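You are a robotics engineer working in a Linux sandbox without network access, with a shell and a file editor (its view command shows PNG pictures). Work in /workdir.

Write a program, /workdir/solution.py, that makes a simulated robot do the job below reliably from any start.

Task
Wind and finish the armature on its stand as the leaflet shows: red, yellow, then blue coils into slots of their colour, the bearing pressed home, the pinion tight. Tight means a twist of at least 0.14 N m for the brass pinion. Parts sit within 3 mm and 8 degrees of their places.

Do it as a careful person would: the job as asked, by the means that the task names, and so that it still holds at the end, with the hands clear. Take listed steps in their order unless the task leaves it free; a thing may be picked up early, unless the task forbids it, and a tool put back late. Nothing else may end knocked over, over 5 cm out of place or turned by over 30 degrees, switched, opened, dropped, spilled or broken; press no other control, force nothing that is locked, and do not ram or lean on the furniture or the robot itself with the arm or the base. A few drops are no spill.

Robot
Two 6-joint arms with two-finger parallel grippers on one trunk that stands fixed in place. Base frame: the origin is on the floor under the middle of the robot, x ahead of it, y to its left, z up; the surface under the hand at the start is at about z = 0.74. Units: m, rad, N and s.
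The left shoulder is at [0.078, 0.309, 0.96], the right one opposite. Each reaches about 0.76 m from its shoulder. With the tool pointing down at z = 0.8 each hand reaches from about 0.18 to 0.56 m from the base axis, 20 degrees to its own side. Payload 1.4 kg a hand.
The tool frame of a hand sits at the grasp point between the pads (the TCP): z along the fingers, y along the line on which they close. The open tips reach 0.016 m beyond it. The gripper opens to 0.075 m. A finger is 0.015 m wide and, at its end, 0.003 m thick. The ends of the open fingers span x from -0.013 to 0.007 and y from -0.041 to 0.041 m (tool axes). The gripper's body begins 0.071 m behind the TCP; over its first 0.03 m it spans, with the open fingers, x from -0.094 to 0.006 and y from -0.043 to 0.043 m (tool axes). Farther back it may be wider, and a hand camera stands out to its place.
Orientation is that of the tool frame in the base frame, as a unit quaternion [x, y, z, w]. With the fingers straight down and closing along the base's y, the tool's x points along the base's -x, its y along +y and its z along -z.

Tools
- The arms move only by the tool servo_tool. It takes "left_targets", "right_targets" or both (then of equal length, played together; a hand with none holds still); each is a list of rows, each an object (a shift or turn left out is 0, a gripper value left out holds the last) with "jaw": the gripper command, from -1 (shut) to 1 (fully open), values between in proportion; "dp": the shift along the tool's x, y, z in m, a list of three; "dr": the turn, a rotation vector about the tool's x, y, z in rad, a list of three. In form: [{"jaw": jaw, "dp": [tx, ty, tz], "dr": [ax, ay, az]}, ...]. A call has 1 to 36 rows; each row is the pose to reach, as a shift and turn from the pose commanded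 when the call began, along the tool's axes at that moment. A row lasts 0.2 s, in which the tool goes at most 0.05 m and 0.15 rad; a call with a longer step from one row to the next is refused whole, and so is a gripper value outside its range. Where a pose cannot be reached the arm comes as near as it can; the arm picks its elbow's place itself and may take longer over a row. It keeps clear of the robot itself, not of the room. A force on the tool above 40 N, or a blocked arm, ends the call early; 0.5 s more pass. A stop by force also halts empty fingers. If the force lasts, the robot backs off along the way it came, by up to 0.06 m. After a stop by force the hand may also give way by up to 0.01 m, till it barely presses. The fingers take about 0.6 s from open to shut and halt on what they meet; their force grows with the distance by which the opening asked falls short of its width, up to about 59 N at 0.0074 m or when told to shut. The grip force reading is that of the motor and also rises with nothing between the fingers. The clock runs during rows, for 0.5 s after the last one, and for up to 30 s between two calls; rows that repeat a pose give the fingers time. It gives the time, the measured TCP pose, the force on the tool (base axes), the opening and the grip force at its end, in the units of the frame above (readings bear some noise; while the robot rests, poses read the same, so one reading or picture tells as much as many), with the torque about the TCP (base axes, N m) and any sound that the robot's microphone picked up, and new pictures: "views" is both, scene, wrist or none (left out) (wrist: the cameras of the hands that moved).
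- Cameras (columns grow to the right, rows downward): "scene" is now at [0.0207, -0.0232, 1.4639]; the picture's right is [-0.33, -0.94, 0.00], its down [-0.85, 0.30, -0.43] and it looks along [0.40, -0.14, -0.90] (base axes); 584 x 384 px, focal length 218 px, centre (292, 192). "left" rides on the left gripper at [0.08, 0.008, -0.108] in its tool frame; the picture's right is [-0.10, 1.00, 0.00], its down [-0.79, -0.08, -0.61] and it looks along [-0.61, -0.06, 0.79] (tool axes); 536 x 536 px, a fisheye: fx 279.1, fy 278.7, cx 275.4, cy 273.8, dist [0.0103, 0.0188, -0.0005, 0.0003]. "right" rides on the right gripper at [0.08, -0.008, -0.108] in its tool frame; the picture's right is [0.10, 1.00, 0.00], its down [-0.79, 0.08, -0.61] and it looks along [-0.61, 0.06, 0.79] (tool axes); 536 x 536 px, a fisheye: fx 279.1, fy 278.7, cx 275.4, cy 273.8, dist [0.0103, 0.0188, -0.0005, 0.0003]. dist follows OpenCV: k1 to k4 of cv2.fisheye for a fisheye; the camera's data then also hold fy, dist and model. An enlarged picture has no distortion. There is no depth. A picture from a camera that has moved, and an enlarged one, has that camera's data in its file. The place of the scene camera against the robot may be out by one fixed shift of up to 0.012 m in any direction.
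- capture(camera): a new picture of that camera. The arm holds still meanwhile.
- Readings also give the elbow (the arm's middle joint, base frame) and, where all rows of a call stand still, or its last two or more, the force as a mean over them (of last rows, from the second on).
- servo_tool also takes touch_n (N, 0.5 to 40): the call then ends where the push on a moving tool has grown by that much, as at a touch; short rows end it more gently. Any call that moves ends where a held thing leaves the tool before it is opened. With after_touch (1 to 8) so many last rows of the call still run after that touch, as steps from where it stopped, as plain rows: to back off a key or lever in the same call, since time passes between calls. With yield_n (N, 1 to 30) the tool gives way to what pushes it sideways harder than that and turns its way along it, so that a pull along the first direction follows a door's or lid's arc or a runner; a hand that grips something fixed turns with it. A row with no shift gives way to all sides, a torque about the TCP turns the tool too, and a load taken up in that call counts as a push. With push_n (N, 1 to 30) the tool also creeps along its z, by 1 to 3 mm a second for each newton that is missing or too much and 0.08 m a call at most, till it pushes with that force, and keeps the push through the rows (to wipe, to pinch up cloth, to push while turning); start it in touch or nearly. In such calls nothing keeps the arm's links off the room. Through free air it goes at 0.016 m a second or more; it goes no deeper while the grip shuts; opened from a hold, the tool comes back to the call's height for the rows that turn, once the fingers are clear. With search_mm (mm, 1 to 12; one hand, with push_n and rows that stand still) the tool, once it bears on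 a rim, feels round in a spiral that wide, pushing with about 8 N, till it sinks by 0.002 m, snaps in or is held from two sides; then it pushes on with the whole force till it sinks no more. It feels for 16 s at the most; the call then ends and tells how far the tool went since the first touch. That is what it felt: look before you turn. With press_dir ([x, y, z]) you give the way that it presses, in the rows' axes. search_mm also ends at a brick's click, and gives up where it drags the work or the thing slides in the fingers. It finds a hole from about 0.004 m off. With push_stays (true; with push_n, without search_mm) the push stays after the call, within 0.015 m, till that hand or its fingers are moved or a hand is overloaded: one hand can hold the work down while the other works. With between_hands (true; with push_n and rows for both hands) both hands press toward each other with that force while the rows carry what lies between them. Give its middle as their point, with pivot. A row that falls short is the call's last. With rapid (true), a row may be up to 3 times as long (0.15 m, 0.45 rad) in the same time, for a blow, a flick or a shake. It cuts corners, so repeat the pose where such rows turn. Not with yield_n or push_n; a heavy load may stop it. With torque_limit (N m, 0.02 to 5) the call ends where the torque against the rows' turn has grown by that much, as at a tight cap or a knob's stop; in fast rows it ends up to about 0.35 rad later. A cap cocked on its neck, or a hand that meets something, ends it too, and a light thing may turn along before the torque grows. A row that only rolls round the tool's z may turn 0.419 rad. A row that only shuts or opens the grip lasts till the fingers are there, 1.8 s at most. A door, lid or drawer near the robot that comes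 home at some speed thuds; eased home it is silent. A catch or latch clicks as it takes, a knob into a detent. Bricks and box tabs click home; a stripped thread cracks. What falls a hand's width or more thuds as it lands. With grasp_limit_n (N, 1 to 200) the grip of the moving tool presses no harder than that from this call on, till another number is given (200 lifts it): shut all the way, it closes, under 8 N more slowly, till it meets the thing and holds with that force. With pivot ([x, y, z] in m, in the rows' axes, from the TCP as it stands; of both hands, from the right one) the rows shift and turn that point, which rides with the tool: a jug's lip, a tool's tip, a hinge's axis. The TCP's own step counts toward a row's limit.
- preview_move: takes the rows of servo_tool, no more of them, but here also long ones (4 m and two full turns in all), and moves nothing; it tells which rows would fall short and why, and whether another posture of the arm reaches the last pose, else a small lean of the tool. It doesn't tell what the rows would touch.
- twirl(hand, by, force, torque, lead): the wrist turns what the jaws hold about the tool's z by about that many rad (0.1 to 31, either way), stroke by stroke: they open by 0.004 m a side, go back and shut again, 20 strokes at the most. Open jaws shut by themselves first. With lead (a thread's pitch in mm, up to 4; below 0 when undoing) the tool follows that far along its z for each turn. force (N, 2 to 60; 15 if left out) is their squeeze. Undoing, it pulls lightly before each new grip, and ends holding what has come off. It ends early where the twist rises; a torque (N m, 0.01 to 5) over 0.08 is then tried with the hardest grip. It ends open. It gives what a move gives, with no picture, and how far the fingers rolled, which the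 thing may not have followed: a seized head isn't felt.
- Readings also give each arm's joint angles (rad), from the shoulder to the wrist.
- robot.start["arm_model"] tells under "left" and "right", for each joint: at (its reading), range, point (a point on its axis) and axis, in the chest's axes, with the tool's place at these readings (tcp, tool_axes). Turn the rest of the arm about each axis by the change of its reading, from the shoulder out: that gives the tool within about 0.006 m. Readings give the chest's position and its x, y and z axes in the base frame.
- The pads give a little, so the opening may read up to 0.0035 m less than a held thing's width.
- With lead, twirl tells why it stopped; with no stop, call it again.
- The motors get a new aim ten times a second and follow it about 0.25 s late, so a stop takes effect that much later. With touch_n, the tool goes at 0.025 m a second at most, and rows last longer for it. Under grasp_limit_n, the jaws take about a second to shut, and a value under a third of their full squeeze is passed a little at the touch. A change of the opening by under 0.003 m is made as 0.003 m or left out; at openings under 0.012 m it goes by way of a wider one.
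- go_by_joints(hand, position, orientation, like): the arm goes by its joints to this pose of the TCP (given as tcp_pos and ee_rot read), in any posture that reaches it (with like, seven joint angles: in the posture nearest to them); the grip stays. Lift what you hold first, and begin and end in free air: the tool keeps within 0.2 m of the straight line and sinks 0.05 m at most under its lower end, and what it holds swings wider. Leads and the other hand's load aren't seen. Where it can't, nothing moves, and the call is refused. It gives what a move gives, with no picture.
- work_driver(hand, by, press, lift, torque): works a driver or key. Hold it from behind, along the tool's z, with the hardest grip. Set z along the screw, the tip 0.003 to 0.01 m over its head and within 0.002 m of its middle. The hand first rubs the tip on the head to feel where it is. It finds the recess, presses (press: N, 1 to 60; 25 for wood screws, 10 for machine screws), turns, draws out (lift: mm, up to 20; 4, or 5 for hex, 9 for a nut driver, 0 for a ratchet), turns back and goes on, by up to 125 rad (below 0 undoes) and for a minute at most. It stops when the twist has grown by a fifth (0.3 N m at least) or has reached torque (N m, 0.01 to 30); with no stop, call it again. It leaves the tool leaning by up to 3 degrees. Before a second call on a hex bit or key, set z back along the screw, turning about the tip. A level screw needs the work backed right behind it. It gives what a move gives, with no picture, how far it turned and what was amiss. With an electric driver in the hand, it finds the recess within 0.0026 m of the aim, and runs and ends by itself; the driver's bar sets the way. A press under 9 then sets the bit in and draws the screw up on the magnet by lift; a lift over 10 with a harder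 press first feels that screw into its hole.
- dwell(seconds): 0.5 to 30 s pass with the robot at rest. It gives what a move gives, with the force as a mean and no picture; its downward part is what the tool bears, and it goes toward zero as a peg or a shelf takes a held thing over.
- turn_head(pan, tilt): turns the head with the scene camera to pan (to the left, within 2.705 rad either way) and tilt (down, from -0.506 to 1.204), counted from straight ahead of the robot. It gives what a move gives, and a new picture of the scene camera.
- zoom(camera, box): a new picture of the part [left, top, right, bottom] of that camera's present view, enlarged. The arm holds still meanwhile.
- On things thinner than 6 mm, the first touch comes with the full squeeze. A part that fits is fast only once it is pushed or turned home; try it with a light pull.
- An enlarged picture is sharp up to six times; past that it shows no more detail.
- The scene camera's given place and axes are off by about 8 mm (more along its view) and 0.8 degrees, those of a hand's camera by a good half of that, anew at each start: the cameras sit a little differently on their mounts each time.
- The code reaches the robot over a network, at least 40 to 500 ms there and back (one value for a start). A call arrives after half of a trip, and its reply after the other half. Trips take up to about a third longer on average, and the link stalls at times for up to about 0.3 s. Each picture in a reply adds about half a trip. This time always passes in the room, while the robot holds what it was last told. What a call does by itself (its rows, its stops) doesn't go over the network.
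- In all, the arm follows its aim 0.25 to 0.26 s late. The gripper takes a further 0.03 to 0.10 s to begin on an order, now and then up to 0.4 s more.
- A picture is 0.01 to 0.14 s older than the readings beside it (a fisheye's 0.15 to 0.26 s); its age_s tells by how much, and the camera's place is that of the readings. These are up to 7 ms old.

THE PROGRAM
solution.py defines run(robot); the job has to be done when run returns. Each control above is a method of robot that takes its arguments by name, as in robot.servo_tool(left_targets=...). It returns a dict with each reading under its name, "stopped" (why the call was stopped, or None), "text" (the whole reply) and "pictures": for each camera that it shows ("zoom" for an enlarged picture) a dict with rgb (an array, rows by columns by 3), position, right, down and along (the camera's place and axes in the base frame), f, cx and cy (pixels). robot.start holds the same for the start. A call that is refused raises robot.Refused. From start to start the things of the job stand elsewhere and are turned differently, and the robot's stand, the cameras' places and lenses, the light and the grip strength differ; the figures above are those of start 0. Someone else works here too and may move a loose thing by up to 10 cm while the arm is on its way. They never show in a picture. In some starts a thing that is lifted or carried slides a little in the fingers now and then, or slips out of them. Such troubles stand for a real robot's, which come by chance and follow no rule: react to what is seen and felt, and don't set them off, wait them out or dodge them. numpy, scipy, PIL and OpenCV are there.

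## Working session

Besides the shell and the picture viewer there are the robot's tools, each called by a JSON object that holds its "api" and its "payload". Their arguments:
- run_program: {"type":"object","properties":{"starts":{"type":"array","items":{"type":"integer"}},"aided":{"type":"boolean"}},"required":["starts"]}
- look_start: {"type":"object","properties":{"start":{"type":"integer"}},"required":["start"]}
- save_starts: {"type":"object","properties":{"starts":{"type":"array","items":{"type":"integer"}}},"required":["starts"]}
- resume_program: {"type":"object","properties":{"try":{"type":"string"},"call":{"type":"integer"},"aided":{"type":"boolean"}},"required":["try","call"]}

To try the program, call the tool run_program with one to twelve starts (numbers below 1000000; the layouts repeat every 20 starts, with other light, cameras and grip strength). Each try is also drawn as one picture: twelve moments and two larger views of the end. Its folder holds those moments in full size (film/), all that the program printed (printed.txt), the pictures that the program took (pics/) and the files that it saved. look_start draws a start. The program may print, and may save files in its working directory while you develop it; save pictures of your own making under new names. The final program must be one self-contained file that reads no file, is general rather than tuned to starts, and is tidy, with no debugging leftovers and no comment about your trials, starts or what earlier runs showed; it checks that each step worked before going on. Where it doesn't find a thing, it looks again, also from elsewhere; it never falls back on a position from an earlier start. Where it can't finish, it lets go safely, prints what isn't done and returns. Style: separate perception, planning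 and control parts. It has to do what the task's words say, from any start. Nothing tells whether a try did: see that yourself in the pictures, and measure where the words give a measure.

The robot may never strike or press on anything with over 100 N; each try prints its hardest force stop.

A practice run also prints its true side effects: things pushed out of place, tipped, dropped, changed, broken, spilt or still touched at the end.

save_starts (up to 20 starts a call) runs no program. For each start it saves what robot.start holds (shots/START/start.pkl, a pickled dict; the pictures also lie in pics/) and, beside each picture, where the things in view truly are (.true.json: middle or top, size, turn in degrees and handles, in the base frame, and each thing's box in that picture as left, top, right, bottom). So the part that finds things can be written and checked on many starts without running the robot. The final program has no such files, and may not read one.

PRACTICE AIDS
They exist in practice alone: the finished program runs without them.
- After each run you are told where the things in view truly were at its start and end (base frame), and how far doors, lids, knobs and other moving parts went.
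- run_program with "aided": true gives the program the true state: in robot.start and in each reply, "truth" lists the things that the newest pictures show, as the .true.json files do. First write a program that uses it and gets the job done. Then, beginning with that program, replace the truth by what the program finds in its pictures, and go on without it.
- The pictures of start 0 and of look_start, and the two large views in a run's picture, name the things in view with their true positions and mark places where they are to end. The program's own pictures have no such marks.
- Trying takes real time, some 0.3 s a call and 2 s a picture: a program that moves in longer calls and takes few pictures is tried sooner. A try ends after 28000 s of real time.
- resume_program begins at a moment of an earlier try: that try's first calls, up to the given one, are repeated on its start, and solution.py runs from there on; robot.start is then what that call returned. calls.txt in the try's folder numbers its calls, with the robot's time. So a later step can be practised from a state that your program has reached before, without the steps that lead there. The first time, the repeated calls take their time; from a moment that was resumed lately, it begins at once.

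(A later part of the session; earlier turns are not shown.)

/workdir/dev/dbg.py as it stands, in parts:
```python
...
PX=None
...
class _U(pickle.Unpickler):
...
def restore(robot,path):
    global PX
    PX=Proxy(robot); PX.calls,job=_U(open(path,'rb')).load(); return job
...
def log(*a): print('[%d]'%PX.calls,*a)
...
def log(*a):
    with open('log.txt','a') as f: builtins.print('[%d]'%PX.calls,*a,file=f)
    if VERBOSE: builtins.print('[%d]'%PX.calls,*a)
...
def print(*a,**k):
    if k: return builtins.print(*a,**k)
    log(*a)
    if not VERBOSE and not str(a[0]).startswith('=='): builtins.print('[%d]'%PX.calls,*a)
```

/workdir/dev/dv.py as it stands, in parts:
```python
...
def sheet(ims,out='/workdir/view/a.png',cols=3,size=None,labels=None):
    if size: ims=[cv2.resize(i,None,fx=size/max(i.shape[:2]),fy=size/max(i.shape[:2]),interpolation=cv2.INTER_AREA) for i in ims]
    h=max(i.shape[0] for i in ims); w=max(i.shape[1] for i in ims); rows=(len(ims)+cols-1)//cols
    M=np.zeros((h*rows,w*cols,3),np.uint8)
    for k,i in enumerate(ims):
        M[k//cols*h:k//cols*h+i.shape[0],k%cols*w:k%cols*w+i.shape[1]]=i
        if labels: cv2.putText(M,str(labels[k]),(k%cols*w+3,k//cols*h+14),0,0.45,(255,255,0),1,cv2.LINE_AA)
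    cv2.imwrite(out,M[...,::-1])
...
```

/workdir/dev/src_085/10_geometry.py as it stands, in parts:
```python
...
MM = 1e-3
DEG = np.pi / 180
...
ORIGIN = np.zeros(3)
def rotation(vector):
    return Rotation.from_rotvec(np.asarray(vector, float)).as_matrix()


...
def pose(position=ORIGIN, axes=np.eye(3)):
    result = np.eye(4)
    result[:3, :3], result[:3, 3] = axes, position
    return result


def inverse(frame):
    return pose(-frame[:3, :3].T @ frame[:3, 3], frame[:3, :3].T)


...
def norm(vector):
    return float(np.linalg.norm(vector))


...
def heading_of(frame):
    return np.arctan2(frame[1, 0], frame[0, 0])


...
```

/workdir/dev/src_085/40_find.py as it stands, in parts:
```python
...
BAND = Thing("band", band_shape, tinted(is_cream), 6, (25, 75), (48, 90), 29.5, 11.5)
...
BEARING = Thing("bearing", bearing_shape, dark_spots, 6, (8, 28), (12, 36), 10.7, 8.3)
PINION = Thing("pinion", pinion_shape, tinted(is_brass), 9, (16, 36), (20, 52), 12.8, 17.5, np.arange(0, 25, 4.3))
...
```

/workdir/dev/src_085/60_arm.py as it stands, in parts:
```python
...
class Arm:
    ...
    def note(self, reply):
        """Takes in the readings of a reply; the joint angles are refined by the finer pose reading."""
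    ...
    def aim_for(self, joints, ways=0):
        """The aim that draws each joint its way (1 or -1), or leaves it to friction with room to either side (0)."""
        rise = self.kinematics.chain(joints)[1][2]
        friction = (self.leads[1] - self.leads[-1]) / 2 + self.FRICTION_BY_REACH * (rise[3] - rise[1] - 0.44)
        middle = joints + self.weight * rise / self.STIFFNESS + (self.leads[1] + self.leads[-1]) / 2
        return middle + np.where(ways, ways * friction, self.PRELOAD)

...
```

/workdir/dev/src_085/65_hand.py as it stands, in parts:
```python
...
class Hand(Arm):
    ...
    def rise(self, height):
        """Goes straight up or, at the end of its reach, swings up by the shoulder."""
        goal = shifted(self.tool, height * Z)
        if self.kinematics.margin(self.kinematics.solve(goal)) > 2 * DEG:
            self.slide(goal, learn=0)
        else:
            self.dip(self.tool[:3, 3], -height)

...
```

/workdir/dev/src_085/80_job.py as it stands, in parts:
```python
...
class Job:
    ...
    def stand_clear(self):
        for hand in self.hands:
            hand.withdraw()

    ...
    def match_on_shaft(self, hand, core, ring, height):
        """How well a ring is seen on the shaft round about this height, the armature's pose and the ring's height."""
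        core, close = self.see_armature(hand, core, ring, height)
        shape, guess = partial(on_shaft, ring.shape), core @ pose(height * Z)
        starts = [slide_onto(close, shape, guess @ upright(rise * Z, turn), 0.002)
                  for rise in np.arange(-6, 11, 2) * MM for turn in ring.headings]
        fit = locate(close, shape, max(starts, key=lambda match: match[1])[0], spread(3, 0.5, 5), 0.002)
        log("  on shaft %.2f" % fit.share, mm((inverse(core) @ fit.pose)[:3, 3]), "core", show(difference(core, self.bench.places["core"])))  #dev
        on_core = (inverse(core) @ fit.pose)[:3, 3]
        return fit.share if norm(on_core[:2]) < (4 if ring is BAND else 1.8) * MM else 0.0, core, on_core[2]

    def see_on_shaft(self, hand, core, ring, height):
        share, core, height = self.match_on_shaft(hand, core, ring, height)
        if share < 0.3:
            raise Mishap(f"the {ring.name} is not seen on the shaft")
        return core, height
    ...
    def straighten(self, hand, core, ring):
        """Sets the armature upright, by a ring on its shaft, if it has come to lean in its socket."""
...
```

{"api": "run_program", "payload": {"starts": [212,213,214,215,216,217,218,219,220,221,222,223]}}

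```text
start 212: the program ran to its end; ended at 1222 s after 683 calls; force stops 0; side effects: none; picture: runs/085_start212/film.png
truly, at the start (base frame, m): unwound core middle [0.53, -0.26, 0.828], turned -70.0 degrees; red sleeved coil middle [0.495, 0.038, 0.768], turned 0.0 degrees; red sleeved coil middle [0.495, 0.08, 0.768], turned 0.0 degrees; yellow sleeved coil middle [0.495, 0.122, 0.772], turned 0.0 degrees; yellow sleeved coil middle [0.495, 0.164, 0.772], turned 0.0 degrees; blue sleeved coil middle [0.495, 0.206, 0.776], turned 0.0 degrees; blue sleeved coil middle [0.495, 0.248, 0.776], turned 0.0 degrees; binding band middle [0.516, -0.43, 0.746], turned -85.0 degrees; shaft collar middle [0.553, -0.149, 0.744], turned -63.0 degrees; cooling fan middle [0.375, -0.207, 0.745], turned -99.0 degrees; ball bearing middle [0.447, -0.405, 0.744], turned -114.0 degrees; brass pinion middle [0.597, -0.431, 0.749], turned -122.0 degrees
truly, at the end (base frame, m): unwound core middle [0.454, -0.099, 0.833], turned -92.0 degrees; red sleeved coil middle [0.446, -0.099, 0.834], turned 88.0 degrees; red sleeved coil middle [0.462, -0.099, 0.834], turned -92.0 degrees; yellow sleeved coil middle [0.458, -0.091, 0.838], turned -33.0 degrees; yellow sleeved coil middle [0.449, -0.105, 0.838], turned 148.0 degrees; blue sleeved coil middle [0.45, -0.091, 0.842], turned 28.0 degrees; binding band middle [0.452, -0.098, 0.852], turned -46.0 degrees; shaft collar middle [0.453, -0.098, 0.879], turned -41.0 degrees; cooling fan middle [0.453, -0.098, 0.887], turned -92.0 degrees; ball bearing middle [0.453, -0.098, 0.897], turned -76.0 degrees; brass pinion middle [0.453, -0.097, 0.91], turned -158.0 degrees
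[450]    [450] heard snap

start 213: the program ran to its end; ended at 1204 s after 570 calls; force stops 0; side effects: none; picture: runs/085_start213/film.png
truly, at the start (base frame, m): unwound core middle [0.53, -0.26, 0.828], turned -70.0 degrees; red sleeved coil middle [0.495, 0.038, 0.768], turned 0.0 degrees; red sleeved coil middle [0.495, 0.08, 0.768], turned 0.0 degrees; yellow sleeved coil middle [0.495, 0.122, 0.772], turned 0.0 degrees; yellow sleeved coil middle [0.495, 0.164, 0.772], turned 0.0 degrees; blue sleeved coil middle [0.495, 0.206, 0.776], turned 0.0 degrees; blue sleeved coil middle [0.495, 0.248, 0.776], turned 0.0 degrees; binding band middle [0.427, -0.281, 0.746], turned -76.0 degrees; shaft collar middle [0.566, -0.095, 0.744], turned -121.0 degrees; cooling fan middle [0.344, -0.271, 0.745], turned -98.0 degrees; ball bearing middle [0.342, -0.33, 0.744], turned -109.0 degrees; brass pinion middle [0.524, -0.485, 0.749], turned -59.0 degrees; leaflet middle [0.746, -0.139, 0.873], turned -103.0 degrees
truly, at the end (base frame, m): unwound core middle [0.455, -0.1, 0.833], turned -92.0 degrees; red sleeved coil middle [0.463, -0.1, 0.834], turned -93.0 degrees; red sleeved coil middle [0.447, -0.099, 0.834], turned 88.0 degrees; yellow sleeved coil middle [0.459, -0.093, 0.838], turned -32.0 degrees; yellow sleeved coil middle [0.451, -0.107, 0.838], turned 147.0 degrees; blue sleeved coil middle [0.451, -0.093, 0.842], turned 28.0 degrees; blue sleeved coil middle [0.459, -0.107, 0.842], turned -153.0 degrees; binding band middle [0.456, -0.099, 0.852], turned -54.0 degrees; shaft collar middle [0.454, -0.1, 0.879], turned -119.0 degrees; cooling fan middle [0.454, -0.1, 0.887], turned -96.0 degrees; ball bearing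 middle [0.454, -0.1, 0.897], turned -64.0 degrees; brass pinion middle [0.454, -0.1, 0.91], turned -13.0 degrees
[423]    [423] heard snap

start 214: the program ran to its end; ended at 1305 s after 583 calls; force stops 0; side effects: none; picture: runs/085_start214/film.png
truly, at the start (base frame, m): unwound core middle [0.53, -0.26, 0.828], turned -70.0 degrees; red sleeved coil middle [0.495, 0.038, 0.768], turned 0.0 degrees; red sleeved coil middle [0.495, 0.08, 0.768], turned 0.0 degrees; yellow sleeved coil middle [0.495, 0.122, 0.772], turned 0.0 degrees; yellow sleeved coil middle [0.495, 0.164, 0.772], turned 0.0 degrees; blue sleeved coil middle [0.495, 0.206, 0.776], turned 0.0 degrees; blue sleeved coil middle [0.495, 0.248, 0.776], turned 0.0 degrees; binding band middle [0.593, -0.359, 0.746], turned -102.0 degrees; shaft collar middle [0.363, -0.149, 0.744], turned -115.0 degrees; cooling fan middle [0.436, -0.306, 0.745], turned -73.0 degrees; ball bearing middle [0.483, -0.426, 0.744], turned -80.0 degrees; brass pinion middle [0.409, -0.406, 0.749], turned -129.0 degrees
truly, at the end (base frame, m): unwound core middle [0.454, -0.099, 0.833], turned -92.0 degrees; red sleeved coil middle [0.446, -0.099, 0.834], turned 88.0 degrees; red sleeved coil middle [0.463, -0.1, 0.834], turned -92.0 degrees; yellow sleeved coil middle [0.458, -0.092, 0.838], turned -33.0 degrees; yellow sleeved coil middle [0.45, -0.107, 0.838], turned 148.0 degrees; blue sleeved coil middle [0.45, -0.092, 0.842], turned 28.0 degrees; blue sleeved coil middle [0.458, -0.107, 0.842], turned -152.0 degrees; binding band middle [0.455, -0.099, 0.852], turned -72.0 degrees; shaft collar middle [0.454, -0.099, 0.879], turned -118.0 degrees; cooling fan middle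 [0.454, -0.099, 0.887], turned -49.0 degrees; ball bearing middle [0.454, -0.099, 0.897], turned -38.0 degrees; brass pinion middle [0.454, -0.099, 0.91], turned -91.0 degrees
[422]    [422] heard snap

start 215: the program ran to its end; ended at 1048 s after 616 calls; force stops 0; side effects: none; picture: runs/085_start215/film.png
truly, at the start (base frame, m): unwound core middle [0.53, -0.26, 0.828], turned -70.0 degrees; red sleeved coil middle [0.495, 0.038, 0.768], turned 0.0 degrees; red sleeved coil middle [0.495, 0.08, 0.768], turned 0.0 degrees; yellow sleeved coil middle [0.495, 0.122, 0.772], turned 0.0 degrees; yellow sleeved coil middle [0.495, 0.164, 0.772], turned 0.0 degrees; blue sleeved coil middle [0.495, 0.206, 0.776], turned 0.0 degrees; blue sleeved coil middle [0.495, 0.248, 0.776], turned 0.0 degrees; binding band middle [0.548, -0.35, 0.746], turned -78.0 degrees; shaft collar middle [0.565, -0.102, 0.744], turned -111.0 degrees; cooling fan middle [0.457, -0.36, 0.745], turned -130.0 degrees; ball bearing middle [0.339, -0.413, 0.744], turned -106.0 degrees; brass pinion middle [0.518, -0.46, 0.749], turned -73.0 degrees; leaflet middle [0.732, -0.183, 0.873], turned -81.0 degrees
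truly, at the end (base frame, m): unwound core middle [0.455, -0.1, 0.833], turned -92.0 degrees; red sleeved coil middle [0.446, -0.101, 0.834], turned 87.0 degrees; red sleeved coil middle [0.463, -0.1, 0.834], turned -93.0 degrees; yellow sleeved coil middle [0.459, -0.093, 0.838], turned -33.0 degrees; yellow sleeved coil middle [0.45, -0.107, 0.838], turned 148.0 degrees; binding band middle [0.455, -0.1, 0.852], turned -48.0 degrees; shaft collar middle [0.454, -0.1, 0.879], turned -125.0 degrees; cooling fan middle [0.454, -0.1, 0.887], turned -98.0 degrees; ball bearing middle [0.454, -0.1, 0.897], turned -44.0 degrees; brass pinion middle [0.454, -0.1, 0.91], turned -22.0 degrees
[377]    [377] heard snap

start 216: the program ran to its end; ended at 1251 s after 603 calls; force stops 0; side effects: none; picture: runs/085_start216/film.png
truly, at the start (base frame, m): unwound core middle [0.53, -0.26, 0.828], turned -70.0 degrees; red sleeved coil middle [0.495, 0.038, 0.768], turned 0.0 degrees; red sleeved coil middle [0.495, 0.08, 0.768], turned 0.0 degrees; yellow sleeved coil middle [0.495, 0.122, 0.772], turned 0.0 degrees; yellow sleeved coil middle [0.495, 0.164, 0.772], turned 0.0 degrees; blue sleeved coil middle [0.495, 0.206, 0.776], turned 0.0 degrees; blue sleeved coil middle [0.495, 0.248, 0.776], turned 0.0 degrees; binding band middle [0.466, -0.391, 0.746], turned -114.0 degrees; shaft collar middle [0.304, -0.099, 0.744], turned -90.0 degrees; cooling fan middle [0.453, -0.28, 0.745], turned -94.0 degrees; ball bearing middle [0.378, -0.274, 0.744], turned -100.0 degrees; brass pinion middle [0.388, -0.401, 0.749], turned -57.0 degrees
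truly, at the end (base frame, m): unwound core middle [0.455, -0.1, 0.833], turned -92.0 degrees; red sleeved coil middle [0.447, -0.099, 0.834], turned 88.0 degrees; red sleeved coil middle [0.463, -0.1, 0.834], turned -93.0 degrees; yellow sleeved coil middle [0.46, -0.093, 0.838], turned -32.0 degrees; yellow sleeved coil middle [0.45, -0.107, 0.838], turned 148.0 degrees; blue sleeved coil middle [0.451, -0.092, 0.842], turned 28.0 degrees; blue sleeved coil middle [0.459, -0.107, 0.842], turned -152.0 degrees; binding band middle [0.456, -0.1, 0.852], turned -75.0 degrees; shaft collar middle [0.455, -0.1, 0.879], turned -126.0 degrees; cooling fan middle [0.454, -0.1, 0.887], turned -73.0 degrees; ball bearing middle [0.455, -0.1, 0.897], turned -79.0 degrees; brass pinion middle [0.455, -0.1, 0.91], turned -12.0 degrees
[463]    [463] heard snap

start 217: the program ran to its end; ended at 1112 s after 587 calls; force stops 0; side effects: none; picture: runs/085_start217/film.png
truly, at the start (base frame, m): unwound core middle [0.53, -0.26, 0.828], turned -70.0 degrees; red sleeved coil middle [0.495, 0.038, 0.768], turned 0.0 degrees; red sleeved coil middle [0.495, 0.08, 0.768], turned 0.0 degrees; yellow sleeved coil middle [0.495, 0.122, 0.772], turned 0.0 degrees; yellow sleeved coil middle [0.495, 0.164, 0.772], turned 0.0 degrees; blue sleeved coil middle [0.495, 0.206, 0.776], turned 0.0 degrees; blue sleeved coil middle [0.495, 0.248, 0.776], turned 0.0 degrees; binding band middle [0.529, -0.4, 0.746], turned -119.0 degrees; shaft collar middle [0.368, -0.095, 0.744], turned -111.0 degrees; cooling fan middle [0.344, -0.252, 0.745], turned -70.0 degrees; ball bearing middle [0.414, -0.389, 0.744], turned -79.0 degrees; brass pinion middle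 [0.402, -0.492, 0.749], turned -62.0 degrees; leaflet middle [0.716, -0.086, 0.873], turned -99.0 degrees
truly, at the end (base frame, m): unwound core middle [0.454, -0.1, 0.833], turned -92.0 degrees; red sleeved coil middle [0.463, -0.1, 0.834], turned -92.0 degrees; red sleeved coil middle [0.446, -0.099, 0.834], turned 88.0 degrees; yellow sleeved coil middle [0.458, -0.093, 0.838], turned -33.0 degrees; yellow sleeved coil middle [0.45, -0.107, 0.838], turned 148.0 degrees; blue sleeved coil middle [0.45, -0.093, 0.842], turned 28.0 degrees; blue sleeved coil middle [0.458, -0.108, 0.842], turned -152.0 degrees; binding band middle [0.454, -0.099, 0.852], turned -83.0 degrees; shaft collar middle [0.454, -0.1, 0.879], turned -127.0 degrees; cooling fan middle [0.454, -0.1, 0.887], turned -55.0 degrees; ball bearing middle [0.454, -0.1, 0.897], turned -40.0 degrees; brass pinion middle [0.454, -0.1, 0.91], turned -9.0 degrees
[283] went amiss: the collar is not seen where it should be
[410]    [410] heard snap

start 218: the program ran to its end; ended at 1146 s after 574 calls; force stops 0; side effects: none; picture: runs/085_start218/film.png
truly, at the start (base frame, m): unwound core middle [0.53, -0.26, 0.828], turned -70.0 degrees; red sleeved coil middle [0.495, 0.038, 0.768], turned 0.0 degrees; red sleeved coil middle [0.495, 0.08, 0.768], turned 0.0 degrees; yellow sleeved coil middle [0.495, 0.122, 0.772], turned 0.0 degrees; yellow sleeved coil middle [0.495, 0.164, 0.772], turned 0.0 degrees; blue sleeved coil middle [0.495, 0.206, 0.776], turned 0.0 degrees; blue sleeved coil middle [0.495, 0.248, 0.776], turned 0.0 degrees; binding band middle [0.633, -0.351, 0.746], turned -89.0 degrees; shaft collar middle [0.564, -0.178, 0.744], turned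 -97.0 degrees; cooling fan middle [0.367, -0.227, 0.745], turned -98.0 degrees; ball bearing middle [0.453, -0.413, 0.744], turned -63.0 degrees; brass pinion middle [0.392, -0.392, 0.749], turned -55.0 degrees
truly, at the end (base frame, m): unwound core middle [0.455, -0.1, 0.832], turned -92.0 degrees; red sleeved coil middle [0.463, -0.1, 0.834], turned -92.0 degrees; red sleeved coil middle [0.447, -0.1, 0.834], turned 88.0 degrees; yellow sleeved coil middle [0.459, -0.093, 0.838], turned -32.0 degrees; yellow sleeved coil middle [0.45, -0.107, 0.838], turned 148.0 degrees; blue sleeved coil middle [0.451, -0.093, 0.842], turned 27.0 degrees; binding band middle [0.455, -0.1, 0.852], turned -59.0 degrees; shaft collar middle [0.455, -0.1, 0.879], turned -86.0 degrees; cooling fan middle [0.455, -0.1, 0.887], turned -88.0 degrees; ball bearing middle [0.455, -0.1, 0.897], turned -22.0 degrees; brass pinion middle [0.455, -0.1, 0.91], turned -15.0 degrees
[430]    [430] heard snap

start 219: the program ran to its end; ended at 1090 s after 550 calls; force stops 0; side effects: none; picture: runs/085_start219/film.png
truly, at the start (base frame, m): unwound core middle [0.53, -0.26, 0.828], turned -70.0 degrees; red sleeved coil middle [0.495, 0.038, 0.768], turned 0.0 degrees; red sleeved coil middle [0.495, 0.08, 0.768], turned 0.0 degrees; yellow sleeved coil middle [0.495, 0.122, 0.772], turned 0.0 degrees; yellow sleeved coil middle [0.495, 0.164, 0.772], turned 0.0 degrees; blue sleeved coil middle [0.495, 0.206, 0.776], turned 0.0 degrees; blue sleeved coil middle [0.495, 0.248, 0.776], turned 0.0 degrees; binding band middle [0.489, -0.416, 0.746], turned -91.0 degrees; shaft collar middle [0.562, -0.104, 0.744], turned -55.0 degrees; cooling fan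 middle [0.39, -0.322, 0.745], turned -115.0 degrees; ball bearing middle [0.423, -0.401, 0.744], turned -59.0 degrees; leaflet middle [0.707, -0.051, 0.873], turned -93.0 degrees
truly, at the end (base frame, m): unwound core middle [0.455, -0.1, 0.833], turned -92.0 degrees; red sleeved coil middle [0.447, -0.099, 0.834], turned 88.0 degrees; red sleeved coil middle [0.463, -0.1, 0.834], turned -92.0 degrees; yellow sleeved coil middle [0.459, -0.092, 0.838], turned -33.0 degrees; yellow sleeved coil middle [0.45, -0.107, 0.838], turned 148.0 degrees; blue sleeved coil middle [0.451, -0.092, 0.842], turned 28.0 degrees; binding band middle [0.456, -0.099, 0.852], turned -50.0 degrees; cooling fan middle [0.454, -0.1, 0.887], turned -87.0 degrees; ball bearing middle [0.454, -0.1, 0.897], turned -20.0 degrees; brass pinion middle [0.454, -0.1, 0.91], turned -47.0 degrees
[386]    [386] heard snap

start 220: the program ran to its end; ended at 1178 s after 593 calls; force stops 0; side effects: none; picture: runs/085_start220/film.png
truly, at the start (base frame, m): unwound core middle [0.53, -0.26, 0.828], turned -70.0 degrees; red sleeved coil middle [0.495, 0.038, 0.768], turned 0.0 degrees; red sleeved coil middle [0.495, 0.08, 0.768], turned 0.0 degrees; yellow sleeved coil middle [0.495, 0.122, 0.772], turned 0.0 degrees; yellow sleeved coil middle [0.495, 0.164, 0.772], turned 0.0 degrees; blue sleeved coil middle [0.495, 0.206, 0.776], turned 0.0 degrees; blue sleeved coil middle [0.495, 0.248, 0.776], turned 0.0 degrees; binding band middle [0.587, -0.377, 0.746], turned -82.0 degrees; shaft collar middle [0.541, -0.127, 0.744], turned -74.0 degrees; cooling fan middle [0.365, -0.255, 0.745], turned -73.0 degrees; ball bearing middle [0.405, -0.44, 0.744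], turned -118.0 degrees; brass pinion middle [0.394, -0.352, 0.749], turned -117.0 degrees
truly, at the end (base frame, m): unwound core middle [0.455, -0.1, 0.833], turned -92.0 degrees; red sleeved coil middle [0.447, -0.101, 0.834], turned 88.0 degrees; red sleeved coil middle [0.463, -0.1, 0.834], turned -92.0 degrees; yellow sleeved coil middle [0.46, -0.093, 0.838], turned -32.0 degrees; yellow sleeved coil middle [0.45, -0.107, 0.838], turned 148.0 degrees; blue sleeved coil middle [0.451, -0.093, 0.842], turned 28.0 degrees; blue sleeved coil middle [0.459, -0.107, 0.842], turned -152.0 degrees; binding band middle [0.456, -0.1, 0.852], turned -47.0 degrees; shaft collar middle [0.454, -0.1, 0.879], turned -113.0 degrees; cooling fan middle [0.454, -0.1, 0.887], turned -56.0 degrees; ball bearing middle [0.454, -0.1, 0.897], turned -72.0 degrees; brass pinion middle [0.454, -0.1, 0.91], turned -83.0 degrees
[426]    [426] heard snap

start 221: the program ran to its end; ended at 1002 s after 527 calls; force stops 0; side effects: none; picture: runs/085_start221/film.png
truly, at the start (base frame, m): unwound core middle [0.53, -0.26, 0.828], turned -70.0 degrees; red sleeved coil middle [0.495, 0.038, 0.768], turned 0.0 degrees; red sleeved coil middle [0.495, 0.08, 0.768], turned 0.0 degrees; yellow sleeved coil middle [0.495, 0.122, 0.772], turned 0.0 degrees; yellow sleeved coil middle [0.495, 0.164, 0.772], turned 0.0 degrees; blue sleeved coil middle [0.495, 0.206, 0.776], turned 0.0 degrees; blue sleeved coil middle [0.495, 0.248, 0.776], turned 0.0 degrees; binding band middle [0.519, -0.423, 0.746], turned -88.0 degrees; shaft collar middle [0.339, -0.116, 0.744], turned -93.0 degrees; cooling fan middle [0.434, -0.284, 0.745], turned -73.0 degrees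; ball bearing middle [0.455, -0.438, 0.744], turned -68.0 degrees; brass pinion middle [0.386, -0.361, 0.749], turned -103.0 degrees; leaflet middle [0.711, -0.161, 0.873], turned -90.0 degrees
truly, at the end (base frame, m): unwound core middle [0.454, -0.1, 0.833], turned -92.0 degrees; red sleeved coil middle [0.462, -0.101, 0.834], turned -92.0 degrees; red sleeved coil middle [0.446, -0.1, 0.834], turned 88.0 degrees; yellow sleeved coil middle [0.458, -0.093, 0.838], turned -33.0 degrees; yellow sleeved coil middle [0.45, -0.107, 0.838], turned 148.0 degrees; blue sleeved coil middle [0.45, -0.093, 0.842], turned 28.0 degrees; binding band middle [0.455, -0.1, 0.852], turned -47.0 degrees; shaft collar middle [0.454, -0.1, 0.879], turned -103.0 degrees; cooling fan middle [0.453, -0.1, 0.887], turned -51.0 degrees; ball bearing middle [0.453, -0.1, 0.897], turned -25.0 degrees; brass pinion middle [0.453, -0.1, 0.91], turned -67.0 degrees
[396]    [396] heard snap

start 222: the program ran to its end; ended at 1190 s after 579 calls; force stops 0; side effects: none; picture: runs/085_start222/film.png
truly, at the start (base frame, m): unwound core middle [0.53, -0.26, 0.828], turned -70.0 degrees; red sleeved coil middle [0.495, 0.038, 0.768], turned 0.0 degrees; red sleeved coil middle [0.495, 0.08, 0.768], turned 0.0 degrees; yellow sleeved coil middle [0.495, 0.122, 0.772], turned 0.0 degrees; yellow sleeved coil middle [0.495, 0.164, 0.772], turned 0.0 degrees; blue sleeved coil middle [0.495, 0.206, 0.776], turned 0.0 degrees; blue sleeved coil middle [0.495, 0.248, 0.776], turned 0.0 degrees; binding band middle [0.468, -0.395, 0.746], turned -109.0 degrees; shaft collar middle [0.317, -0.109, 0.744], turned -81.0 degrees; cooling fan middle [0.339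, -0.214, 0.745], turned -113.0 degrees; ball bearing middle [0.368, -0.319, 0.744], turned -78.0 degrees; brass pinion middle [0.559, -0.455, 0.749], turned -74.0 degrees
truly, at the end (base frame, m): unwound core middle [0.455, -0.1, 0.832], turned -92.0 degrees; red sleeved coil middle [0.447, -0.099, 0.834], turned 88.0 degrees; red sleeved coil middle [0.463, -0.101, 0.834], turned -92.0 degrees; yellow sleeved coil middle [0.459, -0.093, 0.838], turned -32.0 degrees; yellow sleeved coil middle [0.451, -0.107, 0.838], turned 147.0 degrees; blue sleeved coil middle [0.451, -0.092, 0.842], turned 28.0 degrees; blue sleeved coil middle [0.459, -0.107, 0.842], turned -153.0 degrees; binding band middle [0.456, -0.1, 0.852], turned -72.0 degrees; shaft collar middle [0.455, -0.1, 0.879], turned -105.0 degrees; cooling fan middle [0.455, -0.1, 0.887], turned -122.0 degrees; ball bearing middle [0.455, -0.1, 0.897], turned -50.0 degrees; brass pinion middle [0.455, -0.1, 0.91], turned -34.0 degrees
[410]    [410] heard snap

start 223: the program ran to its end; ended at 1151 s after 596 calls; force stops 0; side effects: none; picture: runs/085_start223/film.png
truly, at the start (base frame, m): unwound core middle [0.53, -0.26, 0.828], turned -70.0 degrees; red sleeved coil middle [0.495, 0.038, 0.768], turned 0.0 degrees; red sleeved coil middle [0.495, 0.08, 0.768], turned 0.0 degrees; yellow sleeved coil middle [0.495, 0.122, 0.772], turned 0.0 degrees; yellow sleeved coil middle [0.495, 0.164, 0.772], turned 0.0 degrees; blue sleeved coil middle [0.495, 0.206, 0.776], turned 0.0 degrees; blue sleeved coil middle [0.495, 0.248, 0.776], turned 0.0 degrees; binding band middle [0.549, -0.379, 0.746], turned -127.0 degrees; shaft collar middle [0.322, -0.123, 0.744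], turned -88.0 degrees; cooling fan middle [0.375, -0.262, 0.745], turned -71.0 degrees; ball bearing middle [0.364, -0.346, 0.744], turned -111.0 degrees
truly, at the end (base frame, m): unwound core middle [0.455, -0.1, 0.832], turned -92.0 degrees; red sleeved coil middle [0.447, -0.1, 0.834], turned 88.0 degrees; red sleeved coil middle [0.463, -0.101, 0.834], turned -92.0 degrees; yellow sleeved coil middle [0.459, -0.093, 0.838], turned -32.0 degrees; yellow sleeved coil middle [0.451, -0.108, 0.838], turned 147.0 degrees; blue sleeved coil middle [0.451, -0.093, 0.842], turned 28.0 degrees; blue sleeved coil middle [0.459, -0.108, 0.842], turned -152.0 degrees; binding band middle [0.456, -0.1, 0.852], turned -93.0 degrees; shaft collar middle [0.455, -0.1, 0.879], turned -96.0 degrees; cooling fan middle [0.455, -0.1, 0.887], turned -54.0 degrees; ball bearing middle [0.455, -0.1, 0.897], turned -77.0 degrees; brass pinion middle [0.455, -0.1, 0.91], turned -27.0 degrees
[438]    [438] heard snap
```

```bash
cd /workdir && awk -F'[][]' '$2>=452' runs/085_start212/log.txt | grep -v "in hand" | cut -c1-150 | awk '/twist/{t=t" "$3; next} {if(t){print "   twists"t; t=""} print}' | tail -75; for d in runs/085_start*; do echo "$d $(grep 'on shaft' $d/log.txt | tail -1 | cut -c1-120)"; done
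```

```text
[455]   on shaft 0.98 [-0.1 -0.1 47.2] core [-1.4  2.2  2.3] [ 0.   0.4 -0.2]
[457]   on shaft 0.99 [-0.1 -0.1 47.1] core [-1.3  2.2  2.3] [ 0.   0.4 -0.2]
[458] == checkpoint bearing call 458
[458] --- pinion right 25 -12 26 -1.5
[460]   ring at [ 581.  -415.6  741.3] 0.2
[462]   ring at [ 581.9 -416.3  741.2] 0.4
[466]   at ring [-2.8 -0.7 -0.9] [ 0.1  0.6 -0. ] dq [  2.9  -5.2 -11.7   2.9   5.2   5.8] F [ 8.5 -2.5 -0.4] w 43.6
[476]   on core [-2.1 -1.  70.2] tip 0.6 gap 3.6 miss [ 2.4  1.1 -0. ] lean [0.3  0.03]
[483]   on core [ 0.2  0.4 71.5] tip 0.2 gap 4.9 miss [ 0.1 -0.2 -0. ] lean [0.36 0.08]
[486]   dipped [-0.3  0.2 65.9] gap -0.7 lean [0.37 0.11]
[489]   dipped [-0.4  0.3 65.4] gap -1.2 lean [0.4  0.09]
[492]   on core [ 0.   0.6 71. ] tip 0.2 gap 4.4 miss [ 0.3 -0.4 -0. ] lean [0.4  0.11]
[500]   on core [ 0.6  0.6 71.3] tip 0.2 gap 4.7 miss [-0.3 -0.4  0. ] lean [0.41 0.1 ]
[503]   on core [-0.2  0.3 71.2] tip 0.1 gap 4.6 miss [ 0.5 -0.1 -0. ] lean [0.5  0.07]
[510]   on core [ 0.2  0.5 71.6] tip 0.2 gap 5.0 miss [ 0.2 -0.3  0. ] lean [0.46 0.14]
[513]   dipped [-0.3  0.3 66.6] gap 0.0 lean [0.46 0.14]
[516]   dipped [-0.5  0.3 63.5] gap -3.1 lean [0.47 0.13]
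[520]   on shaft 0.94 [-0.3 -0.2 60.2] core [-1.1  1.8  0.8] [-0.1  0.5 -0.3]
[527]   on shaft 0.95 [-0.  -0.2 59.9] core [-0.7  1.2  2.3] [-0.1  0.2 -0.3]
[527]   tip off [ 1.7  0.4 -1.4]
[534]   on shaft 0.97 [-0.1 -0.5 59.9] core [-0.8  1.6  2.6] [-0.2 -0.  -2.3]
[534]   tip off [-2.4  1.  -0.5]
[541]   on shaft 0.96 [ 0.  -0.3 59.4] core [-1.1  2.   2.6] [-0.2  0.1 -2.3]
[541]   tip off [-2.9 -0.5  0.8]
[549]   on shaft 0.94 [ 0.  -0.5 59. ] core [-1.1  1.9  2.8] [-0.2  0.3 -2.3]
[549]   tip off [0.  0.5 2.9]
[556]   on shaft 0.96 [-0.1 -0.3 58.5] core [-0.8  1.5  2.3] [-0.2  0.2 -2.3]
[556]   tip off [-1.7 -0.2  2.3]
[565]   on shaft 0.96 [ 0.  -0.5 58.2] core [-0.8  1.5  2.4] [-0.2  0.2 -2.3]
[565]   tip off [-2.4  1.1 -0.3]
[572]   on shaft 0.96 [-0.1 -0.7 57.9] core [-0.8  1.6  2.6] [-0.3  0.1 -2.3]
[572]   tip off [-1.6  1.   0.7]
[579]   on shaft 0.96 [-0.1 -0.6 57.2] core [-0.9  1.7  2.6] [-0.3  0.  -2.3]
[579]   tip off [-3.9 -0.1  1.9]
[588]   on shaft 0.95 [ 0.  -0.6 56.8] core [-0.3  1.   2.6] [-0.3  0.1 -2.4]
[588]   tip off [-2.7  1.9 -1.1]
[596]   on shaft 0.97 [-0.1 -0.5 56.6] core [-1.1  1.7  2.7] [-0.3 -0.1 -2.2]
[596]   tip off [-2.7  0.4  1.2]
[605]   on shaft 0.94 [ 0.1 -0.6 56.1] core [-1.2  2.3  2.5] [-0.3  0.1 -2.3]
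[605]   tip off [-1.   0.8  2.9]
[612]   on shaft 0.96 [ 0.  -0.5 55.6] core [-1.   1.8  2.4] [-0.3  0.2 -2.3]
[612]   tip off [-1.1  0.3  3.3]
[621]   on shaft 0.95 [-0.1 -0.5 55.3] core [-1.4  2.   2.3] [-0.4  0.1 -2.3]
[621]   tip off [-1.9  0.9 -0.3]
   twists -0.03 0.06 0.05 0.10 0.06 0.11 0.05 0.07 0.08 0.04 0.03 0.03 0.03 0.06 0.05 0.05 0.08 0.05 0.05 0.04 0.05 0.05 0.06 0.07 0.07 0.07 0.04 0.05 0.05 0.05 0.02 0.03 0.04 0.07 0.06 0.06 0.09 0.12 0.15 0.14 0.19 0.22 0.22 0.22 0.25 0.24 0.24 0.26 0.34 0.48
[678]   on shaft 0.87 [-1.3  0.3 55. ] core [-2.1  3.   2.4] [-0.7  0.4 -2.2]
[679] == checkpoint pinion call 679
runs/085_start212 [678]   on shaft 0.87 [-1.3  0.3 55. ] core [-2.1  3.   2.4] [-0.7  0.4 -2.2]
runs/085_start213 [564]   on shaft 0.93 [-0.1  0.1 54.9] core [ 0.5 -0.2 -0.6] [ 0.2 -0.2 -2.4]
runs/085_start214 [577]   on shaft 0.82 [-0.2  0.1 55.2] core [-3.3 -1.5  0.1] [ 0.  -0.3 -2.2]
runs/085_start215 [611]   on shaft 0.85 [-0.2 -0.1 55.2] core [-0.7 -1.5  0.4] [ 0.2  0.2 -2.3]
runs/085_start216 [597]   on shaft 0.93 [-0.1 -0.2 55.5] core [ 1.5 -1.6 -0.2] [ 0.2  0.2 -2.3]
runs/085_start217 [581]   on shaft 0.94 [-0.2  0.  55.6] core [-2.1  0.5 -0.3] [ 0.3 -0.3 -2.2]
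runs/085_start218 [568]   on shaft 0.81 [-0.1  0.1 55.5] core [-2.5 -1.1 -0.8] [-0.1  0.1 -2.4]
runs/085_start219 [545]   on shaft 0.92 [-0.1 -0.1 54.9] core [ 0.3 -0.6  0.1] [-0.2 -0.1 -2.6]
runs/085_start220 [587]   on shaft 0.82 [-0.1  0.1 55.1] core [ 0.5 -2.3 -0. ] [ 0.1 -0.1 -2.3]
runs/085_start221 [521]   on shaft 0.94 [-0.2  0.1 55. ] core [-1.4 -0.7  0.1] [ 0.2 -0.3 -2.4]
runs/085_start222 [573]   on shaft 0.83 [-0.1 -0.3 55.3] core [-1.2  2.4  0.8] [-0.   0.2 -2.2]
runs/085_start223 [590]   on shaft 0.90 [-0.1  0.4 55.2] core [-1.4 -0.1  0.6] [ 0.2  0.  -2.4]
```

```bash
cd /workdir && ls runs/085_start212 | head -30; python3 - <<'EOF'
import glob,re,numpy as np
from scipy.spatial.transform import Rotation as R
np.set_printoptions(precision=2,suppress=True)
rows=[]
for f in sorted(glob.glob('runs/0[5-8]*/log.txt')):
    L=open(f).read().split('\n'); last=None
    for l in L:
        if 'on shaft' in l and 'core' in l: last=l
        m=re.search(r'checkpoint (bearing|pinion|fan|collar)',l)
        if m and last:
            v=[float(x) for x in re.findall(r'-?\d+\.?\d*',last.split('on shaft')[1])]
            rows.append((m.group(1),f.split('/')[1],v)); last=None
for name in ('collar','fan','bearing','pinion'):
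    A=[(np.hypot(v[1],v[2]),np.hypot(v[7],v[8]),r,v) for n,r,v in rows if n==name]
    print(name,len(A),'offset pct',np.percentile([a[0] for a in A],[50,90,97,100]),'lean',np.percentile([a[1] for a in A],[50,90,97,100]))
    for a in sorted(A,key=lambda a:-a[0])[:4]: print('   ',a[2],a[3])
EOF
grep -n "def armature_shape" -A22 src/30_shapes.py; grep -n "def on_shaft" -A12 src/30_shapes.py; grep -n "def rotation" -A4 src/10_geometry.py
```

```text
calls.txt
ck_band.pkl
ck_bearing.pkl
ck_blue.pkl
ck_collar.pkl
ck_fan.pkl
ck_mount_core.pkl
ck_pinion.pkl
ck_prepare.pkl
ck_red.pkl
ck_yellow.pkl
film
film.png
fits
log.txt
moves.pkl
pics
printed.txt
replies.txt
solution.py
views
collar 69 offset pct [0.3  0.61 2.59 3.19] lean [0.45 0.6  0.61 1.46]
    068_start26 [0.33, -2.7, -1.7, 26.0, 0.9, 1.4, -0.3, 0.1, 0.3, -0.1]
    068_start22 [0.32, -2.6, -1.5, 25.9, -1.6, 1.0, 0.1, 0.0, 0.4, -0.1]
    068_start23 [0.34, -2.2, -1.5, 25.3, -1.1, 1.9, 0.1, -0.0, 0.1, -0.0]
    077_start5 [0.32, -0.7, -0.4, 29.0, -2.9, 3.3, -0.2, -0.4, 1.4, -0.2]
fan 71 offset pct [0.32 0.61 0.72 0.73] lean [0.4  0.54 0.6  0.61]
    085_start215 [0.77, -0.7, -0.2, 36.5, 0.3, 0.0, -0.2, -0.0, 0.6, 0.2]
    067_start1017 [0.73, -0.6, -0.4, 36.4, -1.3, 0.8, -0.2, 0.1, 0.4, -0.2]
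    074_start205 [0.77, -0.4, -0.6, 36.4, -0.2, 1.2, 0.0, -0.0, 0.5, 0.2]
    056_start54 [0.78, -0.3, -0.6, 36.5, -0.3, 0.1, 0.1, -0.0, 0.4, -0.1]
bearing 71 offset pct [0.28 0.36 0.49 0.58] lean [0.36 0.51 0.54 0.61]
    059_start81 [1.0, -0.5, -0.3, 47.8, 1.6, 0.5, -0.5, 0.2, 0.4, 0.1]
    056_start71 [0.96, -0.4, -0.3, 47.6, 0.7, 0.2, -0.9, 0.1, 0.5, -0.4]
    077_start9 [1.0, -0.4, -0.3, 47.6, 1.5, 1.1, -0.7, 0.3, 0.3, -0.2]
    059_start77 [1.0, -0.4, -0.2, 47.5, -0.3, -0.8, 0.4, 0.2, 0.4, 0.1]
pinion 72 offset pct [0.2  0.49 0.69 1.33] lean [0.22 0.36 0.53 0.81]
    085_start212 [0.87, -1.3, 0.3, 55.0, -2.1, 3.0, 2.4, -0.7, 0.4, -2.2]
    077_start3 [0.94, -0.2, 0.9, 55.2, -1.2, -1.2, 0.9, 0.4, 0.5, -2.2]
    072_start23 [0.88, -0.0, 0.7, 55.2, -0.2, -0.5, 1.2, 0.3, 0.4, -2.3]
    056_start63 [0.93, -0.1, 0.6, 55.3, -2.3, -0.2, 1.3, 0.1, 0.3, -2.3]
102:def armature_shape(rings_on, eye):
103-    """The wound core's stripes and shaft, less what rings (radius, bottom, top) on it or over it hide."""
104-    outline = Outline(eye)
105-    add_stripes(outline)
106-    outline.flanks(5.58, 30, 45.5, any_edge, 1)
107-    outline.flanks(3.97, 48.5, 55.5, any_edge, 0.7)
108-    for radius, height in ((7.07, 27.83), (5.58, 28.43), (5.58, 46.06), (4.7, 46.88), (3.97, 47.08)):
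109-        outline.circle(radius, height, any_edge, (0, 1), side=1, count=40)
110-    outline.circle(3.38, SHAFT_TOP, any_edge, count=24)
111-    for ring in rings_on:
112-        outline.hide(*ring)
113-    return outline
114-
115-
116-COIL_HEIGHTS = {"red": 45.0, "yellow": 53.0, "blue": 61.0}
117-LEG, COIL_WIDTH = 22.22, 50.4 * MM
118-
119-
120-def bar_section(middle, wide, half_wide, half_thick, rounding, thick=Y):
121-    angles = (np.arange(16) + 0.5) * np.pi / 8
122-    u = np.sign(np.cos(angles)) * (half_wide - rounding) + rounding * np.cos(angles)
123-    v = np.sign(np.sin(angles)) * (half_thick - rounding) + rounding * np.sin(angles)
124-    return np.asarray(middle, float) + np.outer(u, wide) + np.outer(v, thick)
230:def on_shaft(shape, eye):
231-    """A ring's shape, less what the shaft through it hides."""
232-    outline = shape(eye)
233-    if shape is not pinion_shape:
234-        outline.hide(4.4, 0, 40)
235-    return outline
236-
237-
11:def rotation(vector):
12-    return Rotation.from_rotvec(np.asarray(vector, float)).as_matrix()
13-
14-
15:def rotation_vector(matrix):
16-    return Rotation.from_matrix(matrix).as_rotvec()
17-
18-
19-def pose(position=ORIGIN, axes=np.eye(3)):
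```

```bash
cd /workdir && python3 - <<'EOF'
p='src/80_job.py'; s=open(p).read()
old='''        on_core = (inverse(core) @ fit.pose)[:3, 3]
        return fit.share if norm(on_core[:2]) < (4 if ring is BAND else 1.8) * MM else 0.0, core, on_core[2]
'''
assert old in s
s=s.replace(old,'''        on_core = (inverse(core) @ fit.pose)[:3, 3]
        if norm(on_core[:2]) > (4 if ring is BAND else 2.2) * MM:
            return 0.0, core, on_core[2]
        if ring in (BEARING, PINION):  # these fit the shaft closely, so they show where it points
            core = core @ pose(ORIGIN, rotation(np.cross(Z, on_core) / (on_core[2] + ring.height)))
        return fit.share, core, on_core[2]
''')
open(p,'w').write(s)
EOF
grep -n "class Thing" -A14 src/40_find.py; tail -n +670 runs/085_start212/calls.txt | head -12 | cut -c1-100
cat > dev/e52.py <<'EOF'
VERBOSE=True
def run(robot):
    job=restore(robot,'/workdir/runs/085_start212/ck_pinion.pkl'); PX.calls=676; h=job.right
    h.note(robot.start); h.aim=h.aim_for(h.joints); job.fitted.pop()
    core=_U(open('/workdir/runs/085_start212/fits/678_armature.pkl','rb')).load()[3]
    job.straighten(h,core,PINION); print('upright'); h.rise(0.04); job.stand_clear()
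EOF
ls runs/085_start212/fits | tail -5; ./build.sh dev/e52.py
```

```text
43:class Thing:
44-    """What a thing looks like. Its patch in a picture lies at some height and has a width and length (mm)."""
45-
46-    def __init__(self, name, shape, mask, level, widths, lengths, radius, height, headings=(0,), origin=0.0, squared=False):
47-        self.name, self.shape, self.mask = name, shape, mask
48-        self.widths, self.lengths = np.array(widths) * MM, np.array(lengths) * MM
49-        self.level, self.radius, self.height, self.origin = level * MM, radius * MM, height * MM, origin * MM
50-        self.headings, self.squared = np.array(headings) * DEG, squared
51-
52-    def sightings(self, view, allowed=lambda point: True):
53-        """Where the thing might stand in this view, the likeliest first, with their scores."""
54-        found = []
55-        for middle, heading, width, length in patches(view, self.mask(view), BENCH + self.level, 0.2 * self.radius):
56-            point = np.r_[middle, BENCH + self.origin]
57-            if self.widths[0] < width < self.widths[1] and self.lengths[0] < length < self.lengths[1] and allowed(point):
670 1195.0 s servo_tool
671 1195.9 s servo_tool
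672 1196.7 s servo_tool
673 1197.6 s servo_tool
674 1198.5 s servo_tool
675 1199.6 s servo_tool
676 1201.0 s servo_tool
677 1201.2 s zoom
678 1201.4 s zoom
679 1206.5 s servo_tool
680 1207.5 s servo_tool
681 1209.0 s servo_tool
678_armature.jpg
678_armature.pkl
678_on.jpg
678_on.pkl
log.txt
```

{"api": "resume_program", "payload": {"try": "085_start212", "call": 676}}

```text
start 212: the program ran to its end; ended at 1222 s after 7 calls; force stops 0; side effects: none; picture: runs/086_start212/film.png
truly, at the start (base frame, m): unwound core middle [0.53, -0.26, 0.828], turned -70.0 degrees; red sleeved coil middle [0.495, 0.038, 0.768], turned 0.0 degrees; red sleeved coil middle [0.495, 0.08, 0.768], turned 0.0 degrees; yellow sleeved coil middle [0.495, 0.122, 0.772], turned 0.0 degrees; yellow sleeved coil middle [0.495, 0.164, 0.772], turned 0.0 degrees; blue sleeved coil middle [0.495, 0.206, 0.776], turned 0.0 degrees; blue sleeved coil middle [0.495, 0.248, 0.776], turned 0.0 degrees; binding band middle [0.516, -0.43, 0.746], turned -85.0 degrees; shaft collar middle [0.553, -0.149, 0.744], turned -63.0 degrees; cooling fan middle [0.375, -0.207, 0.745], turned -99.0 degrees; ball bearing middle [0.447, -0.405, 0.744], turned -114.0 degrees; brass pinion middle [0.597, -0.431, 0.749], turned -122.0 degrees
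truly, at the end (base frame, m): unwound core middle [0.454, -0.099, 0.833], turned -92.0 degrees; red sleeved coil middle [0.446, -0.099, 0.834], turned 88.0 degrees; red sleeved coil middle [0.462, -0.099, 0.834], turned -92.0 degrees; yellow sleeved coil middle [0.458, -0.091, 0.838], turned -33.0 degrees; yellow sleeved coil middle [0.449, -0.105, 0.838], turned 148.0 degrees; blue sleeved coil middle [0.45, -0.091, 0.842], turned 28.0 degrees; binding band middle [0.452, -0.098, 0.852], turned -46.0 degrees; shaft collar middle [0.453, -0.098, 0.879], turned -41.0 degrees; cooling fan middle [0.453, -0.098, 0.887], turned -92.0 degrees; ball bearing middle [0.453, -0.098, 0.897], turned -76.0 degrees; brass pinion middle [0.453, -0.097, 0.91], turned -158.0 degrees
[678]   on shaft 0.86 [-1.3  0.3 55.1] core [-2.2  3.2  2.4] [-0.7  0.4 -2.2]
[678] upright
```

```bash
cd /workdir && python3 - <<'EOF'
exec(open('/workdir/dev/dv.py').read())
import pickle
class U(pickle.Unpickler):
    def persistent_load(s,k): return globals().get(k)
    def find_class(s,m,n):
        return globals()[n] if n in globals() and m not in ('numpy','functools') and not m.startswith('numpy') else super().find_class(m,n)
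for n in ('621_armature','621_on','678_armature','678_on'):
    d=U(open('runs/085_start212/fits/%s.pkl'%n,'rb')).load()
    print(n,'eye',d[0][:3,3],'pos',d[6][:3,3]*1e3,'axis',np.degrees(d[6][:2,2]),'head',heading_of(d[6])/DEG)
ims=[cv2.imread('runs/085_start212/fits/%s.jpg'%n)[...,::-1] for n in ('621_armature','621_on','678_armature','678_on')]
sheet(ims,cols=2,size=520)
EOF
```

```text
621_armature eye [ 0.431 -0.184  1.014] pos [434.127 -85.88  848.02 ] axis [0.118 0.362] head -1.8329770667401413
621_on eye [ 0.431 -0.184  1.014] pos [434.168 -86.041 903.335] axis [ 0.074 -0.125] head 19.389974728970234
678_armature eye [ 0.334 -0.071  1.014] pos [433.419 -84.86  848.096] axis [0.383 0.66 ] head -1.8055952501646118
678_on eye [ 0.334 -0.071  1.014] pos [432.476 -83.871 903.16 ] axis [-0.604  0.982] head 7.554581445703049
```

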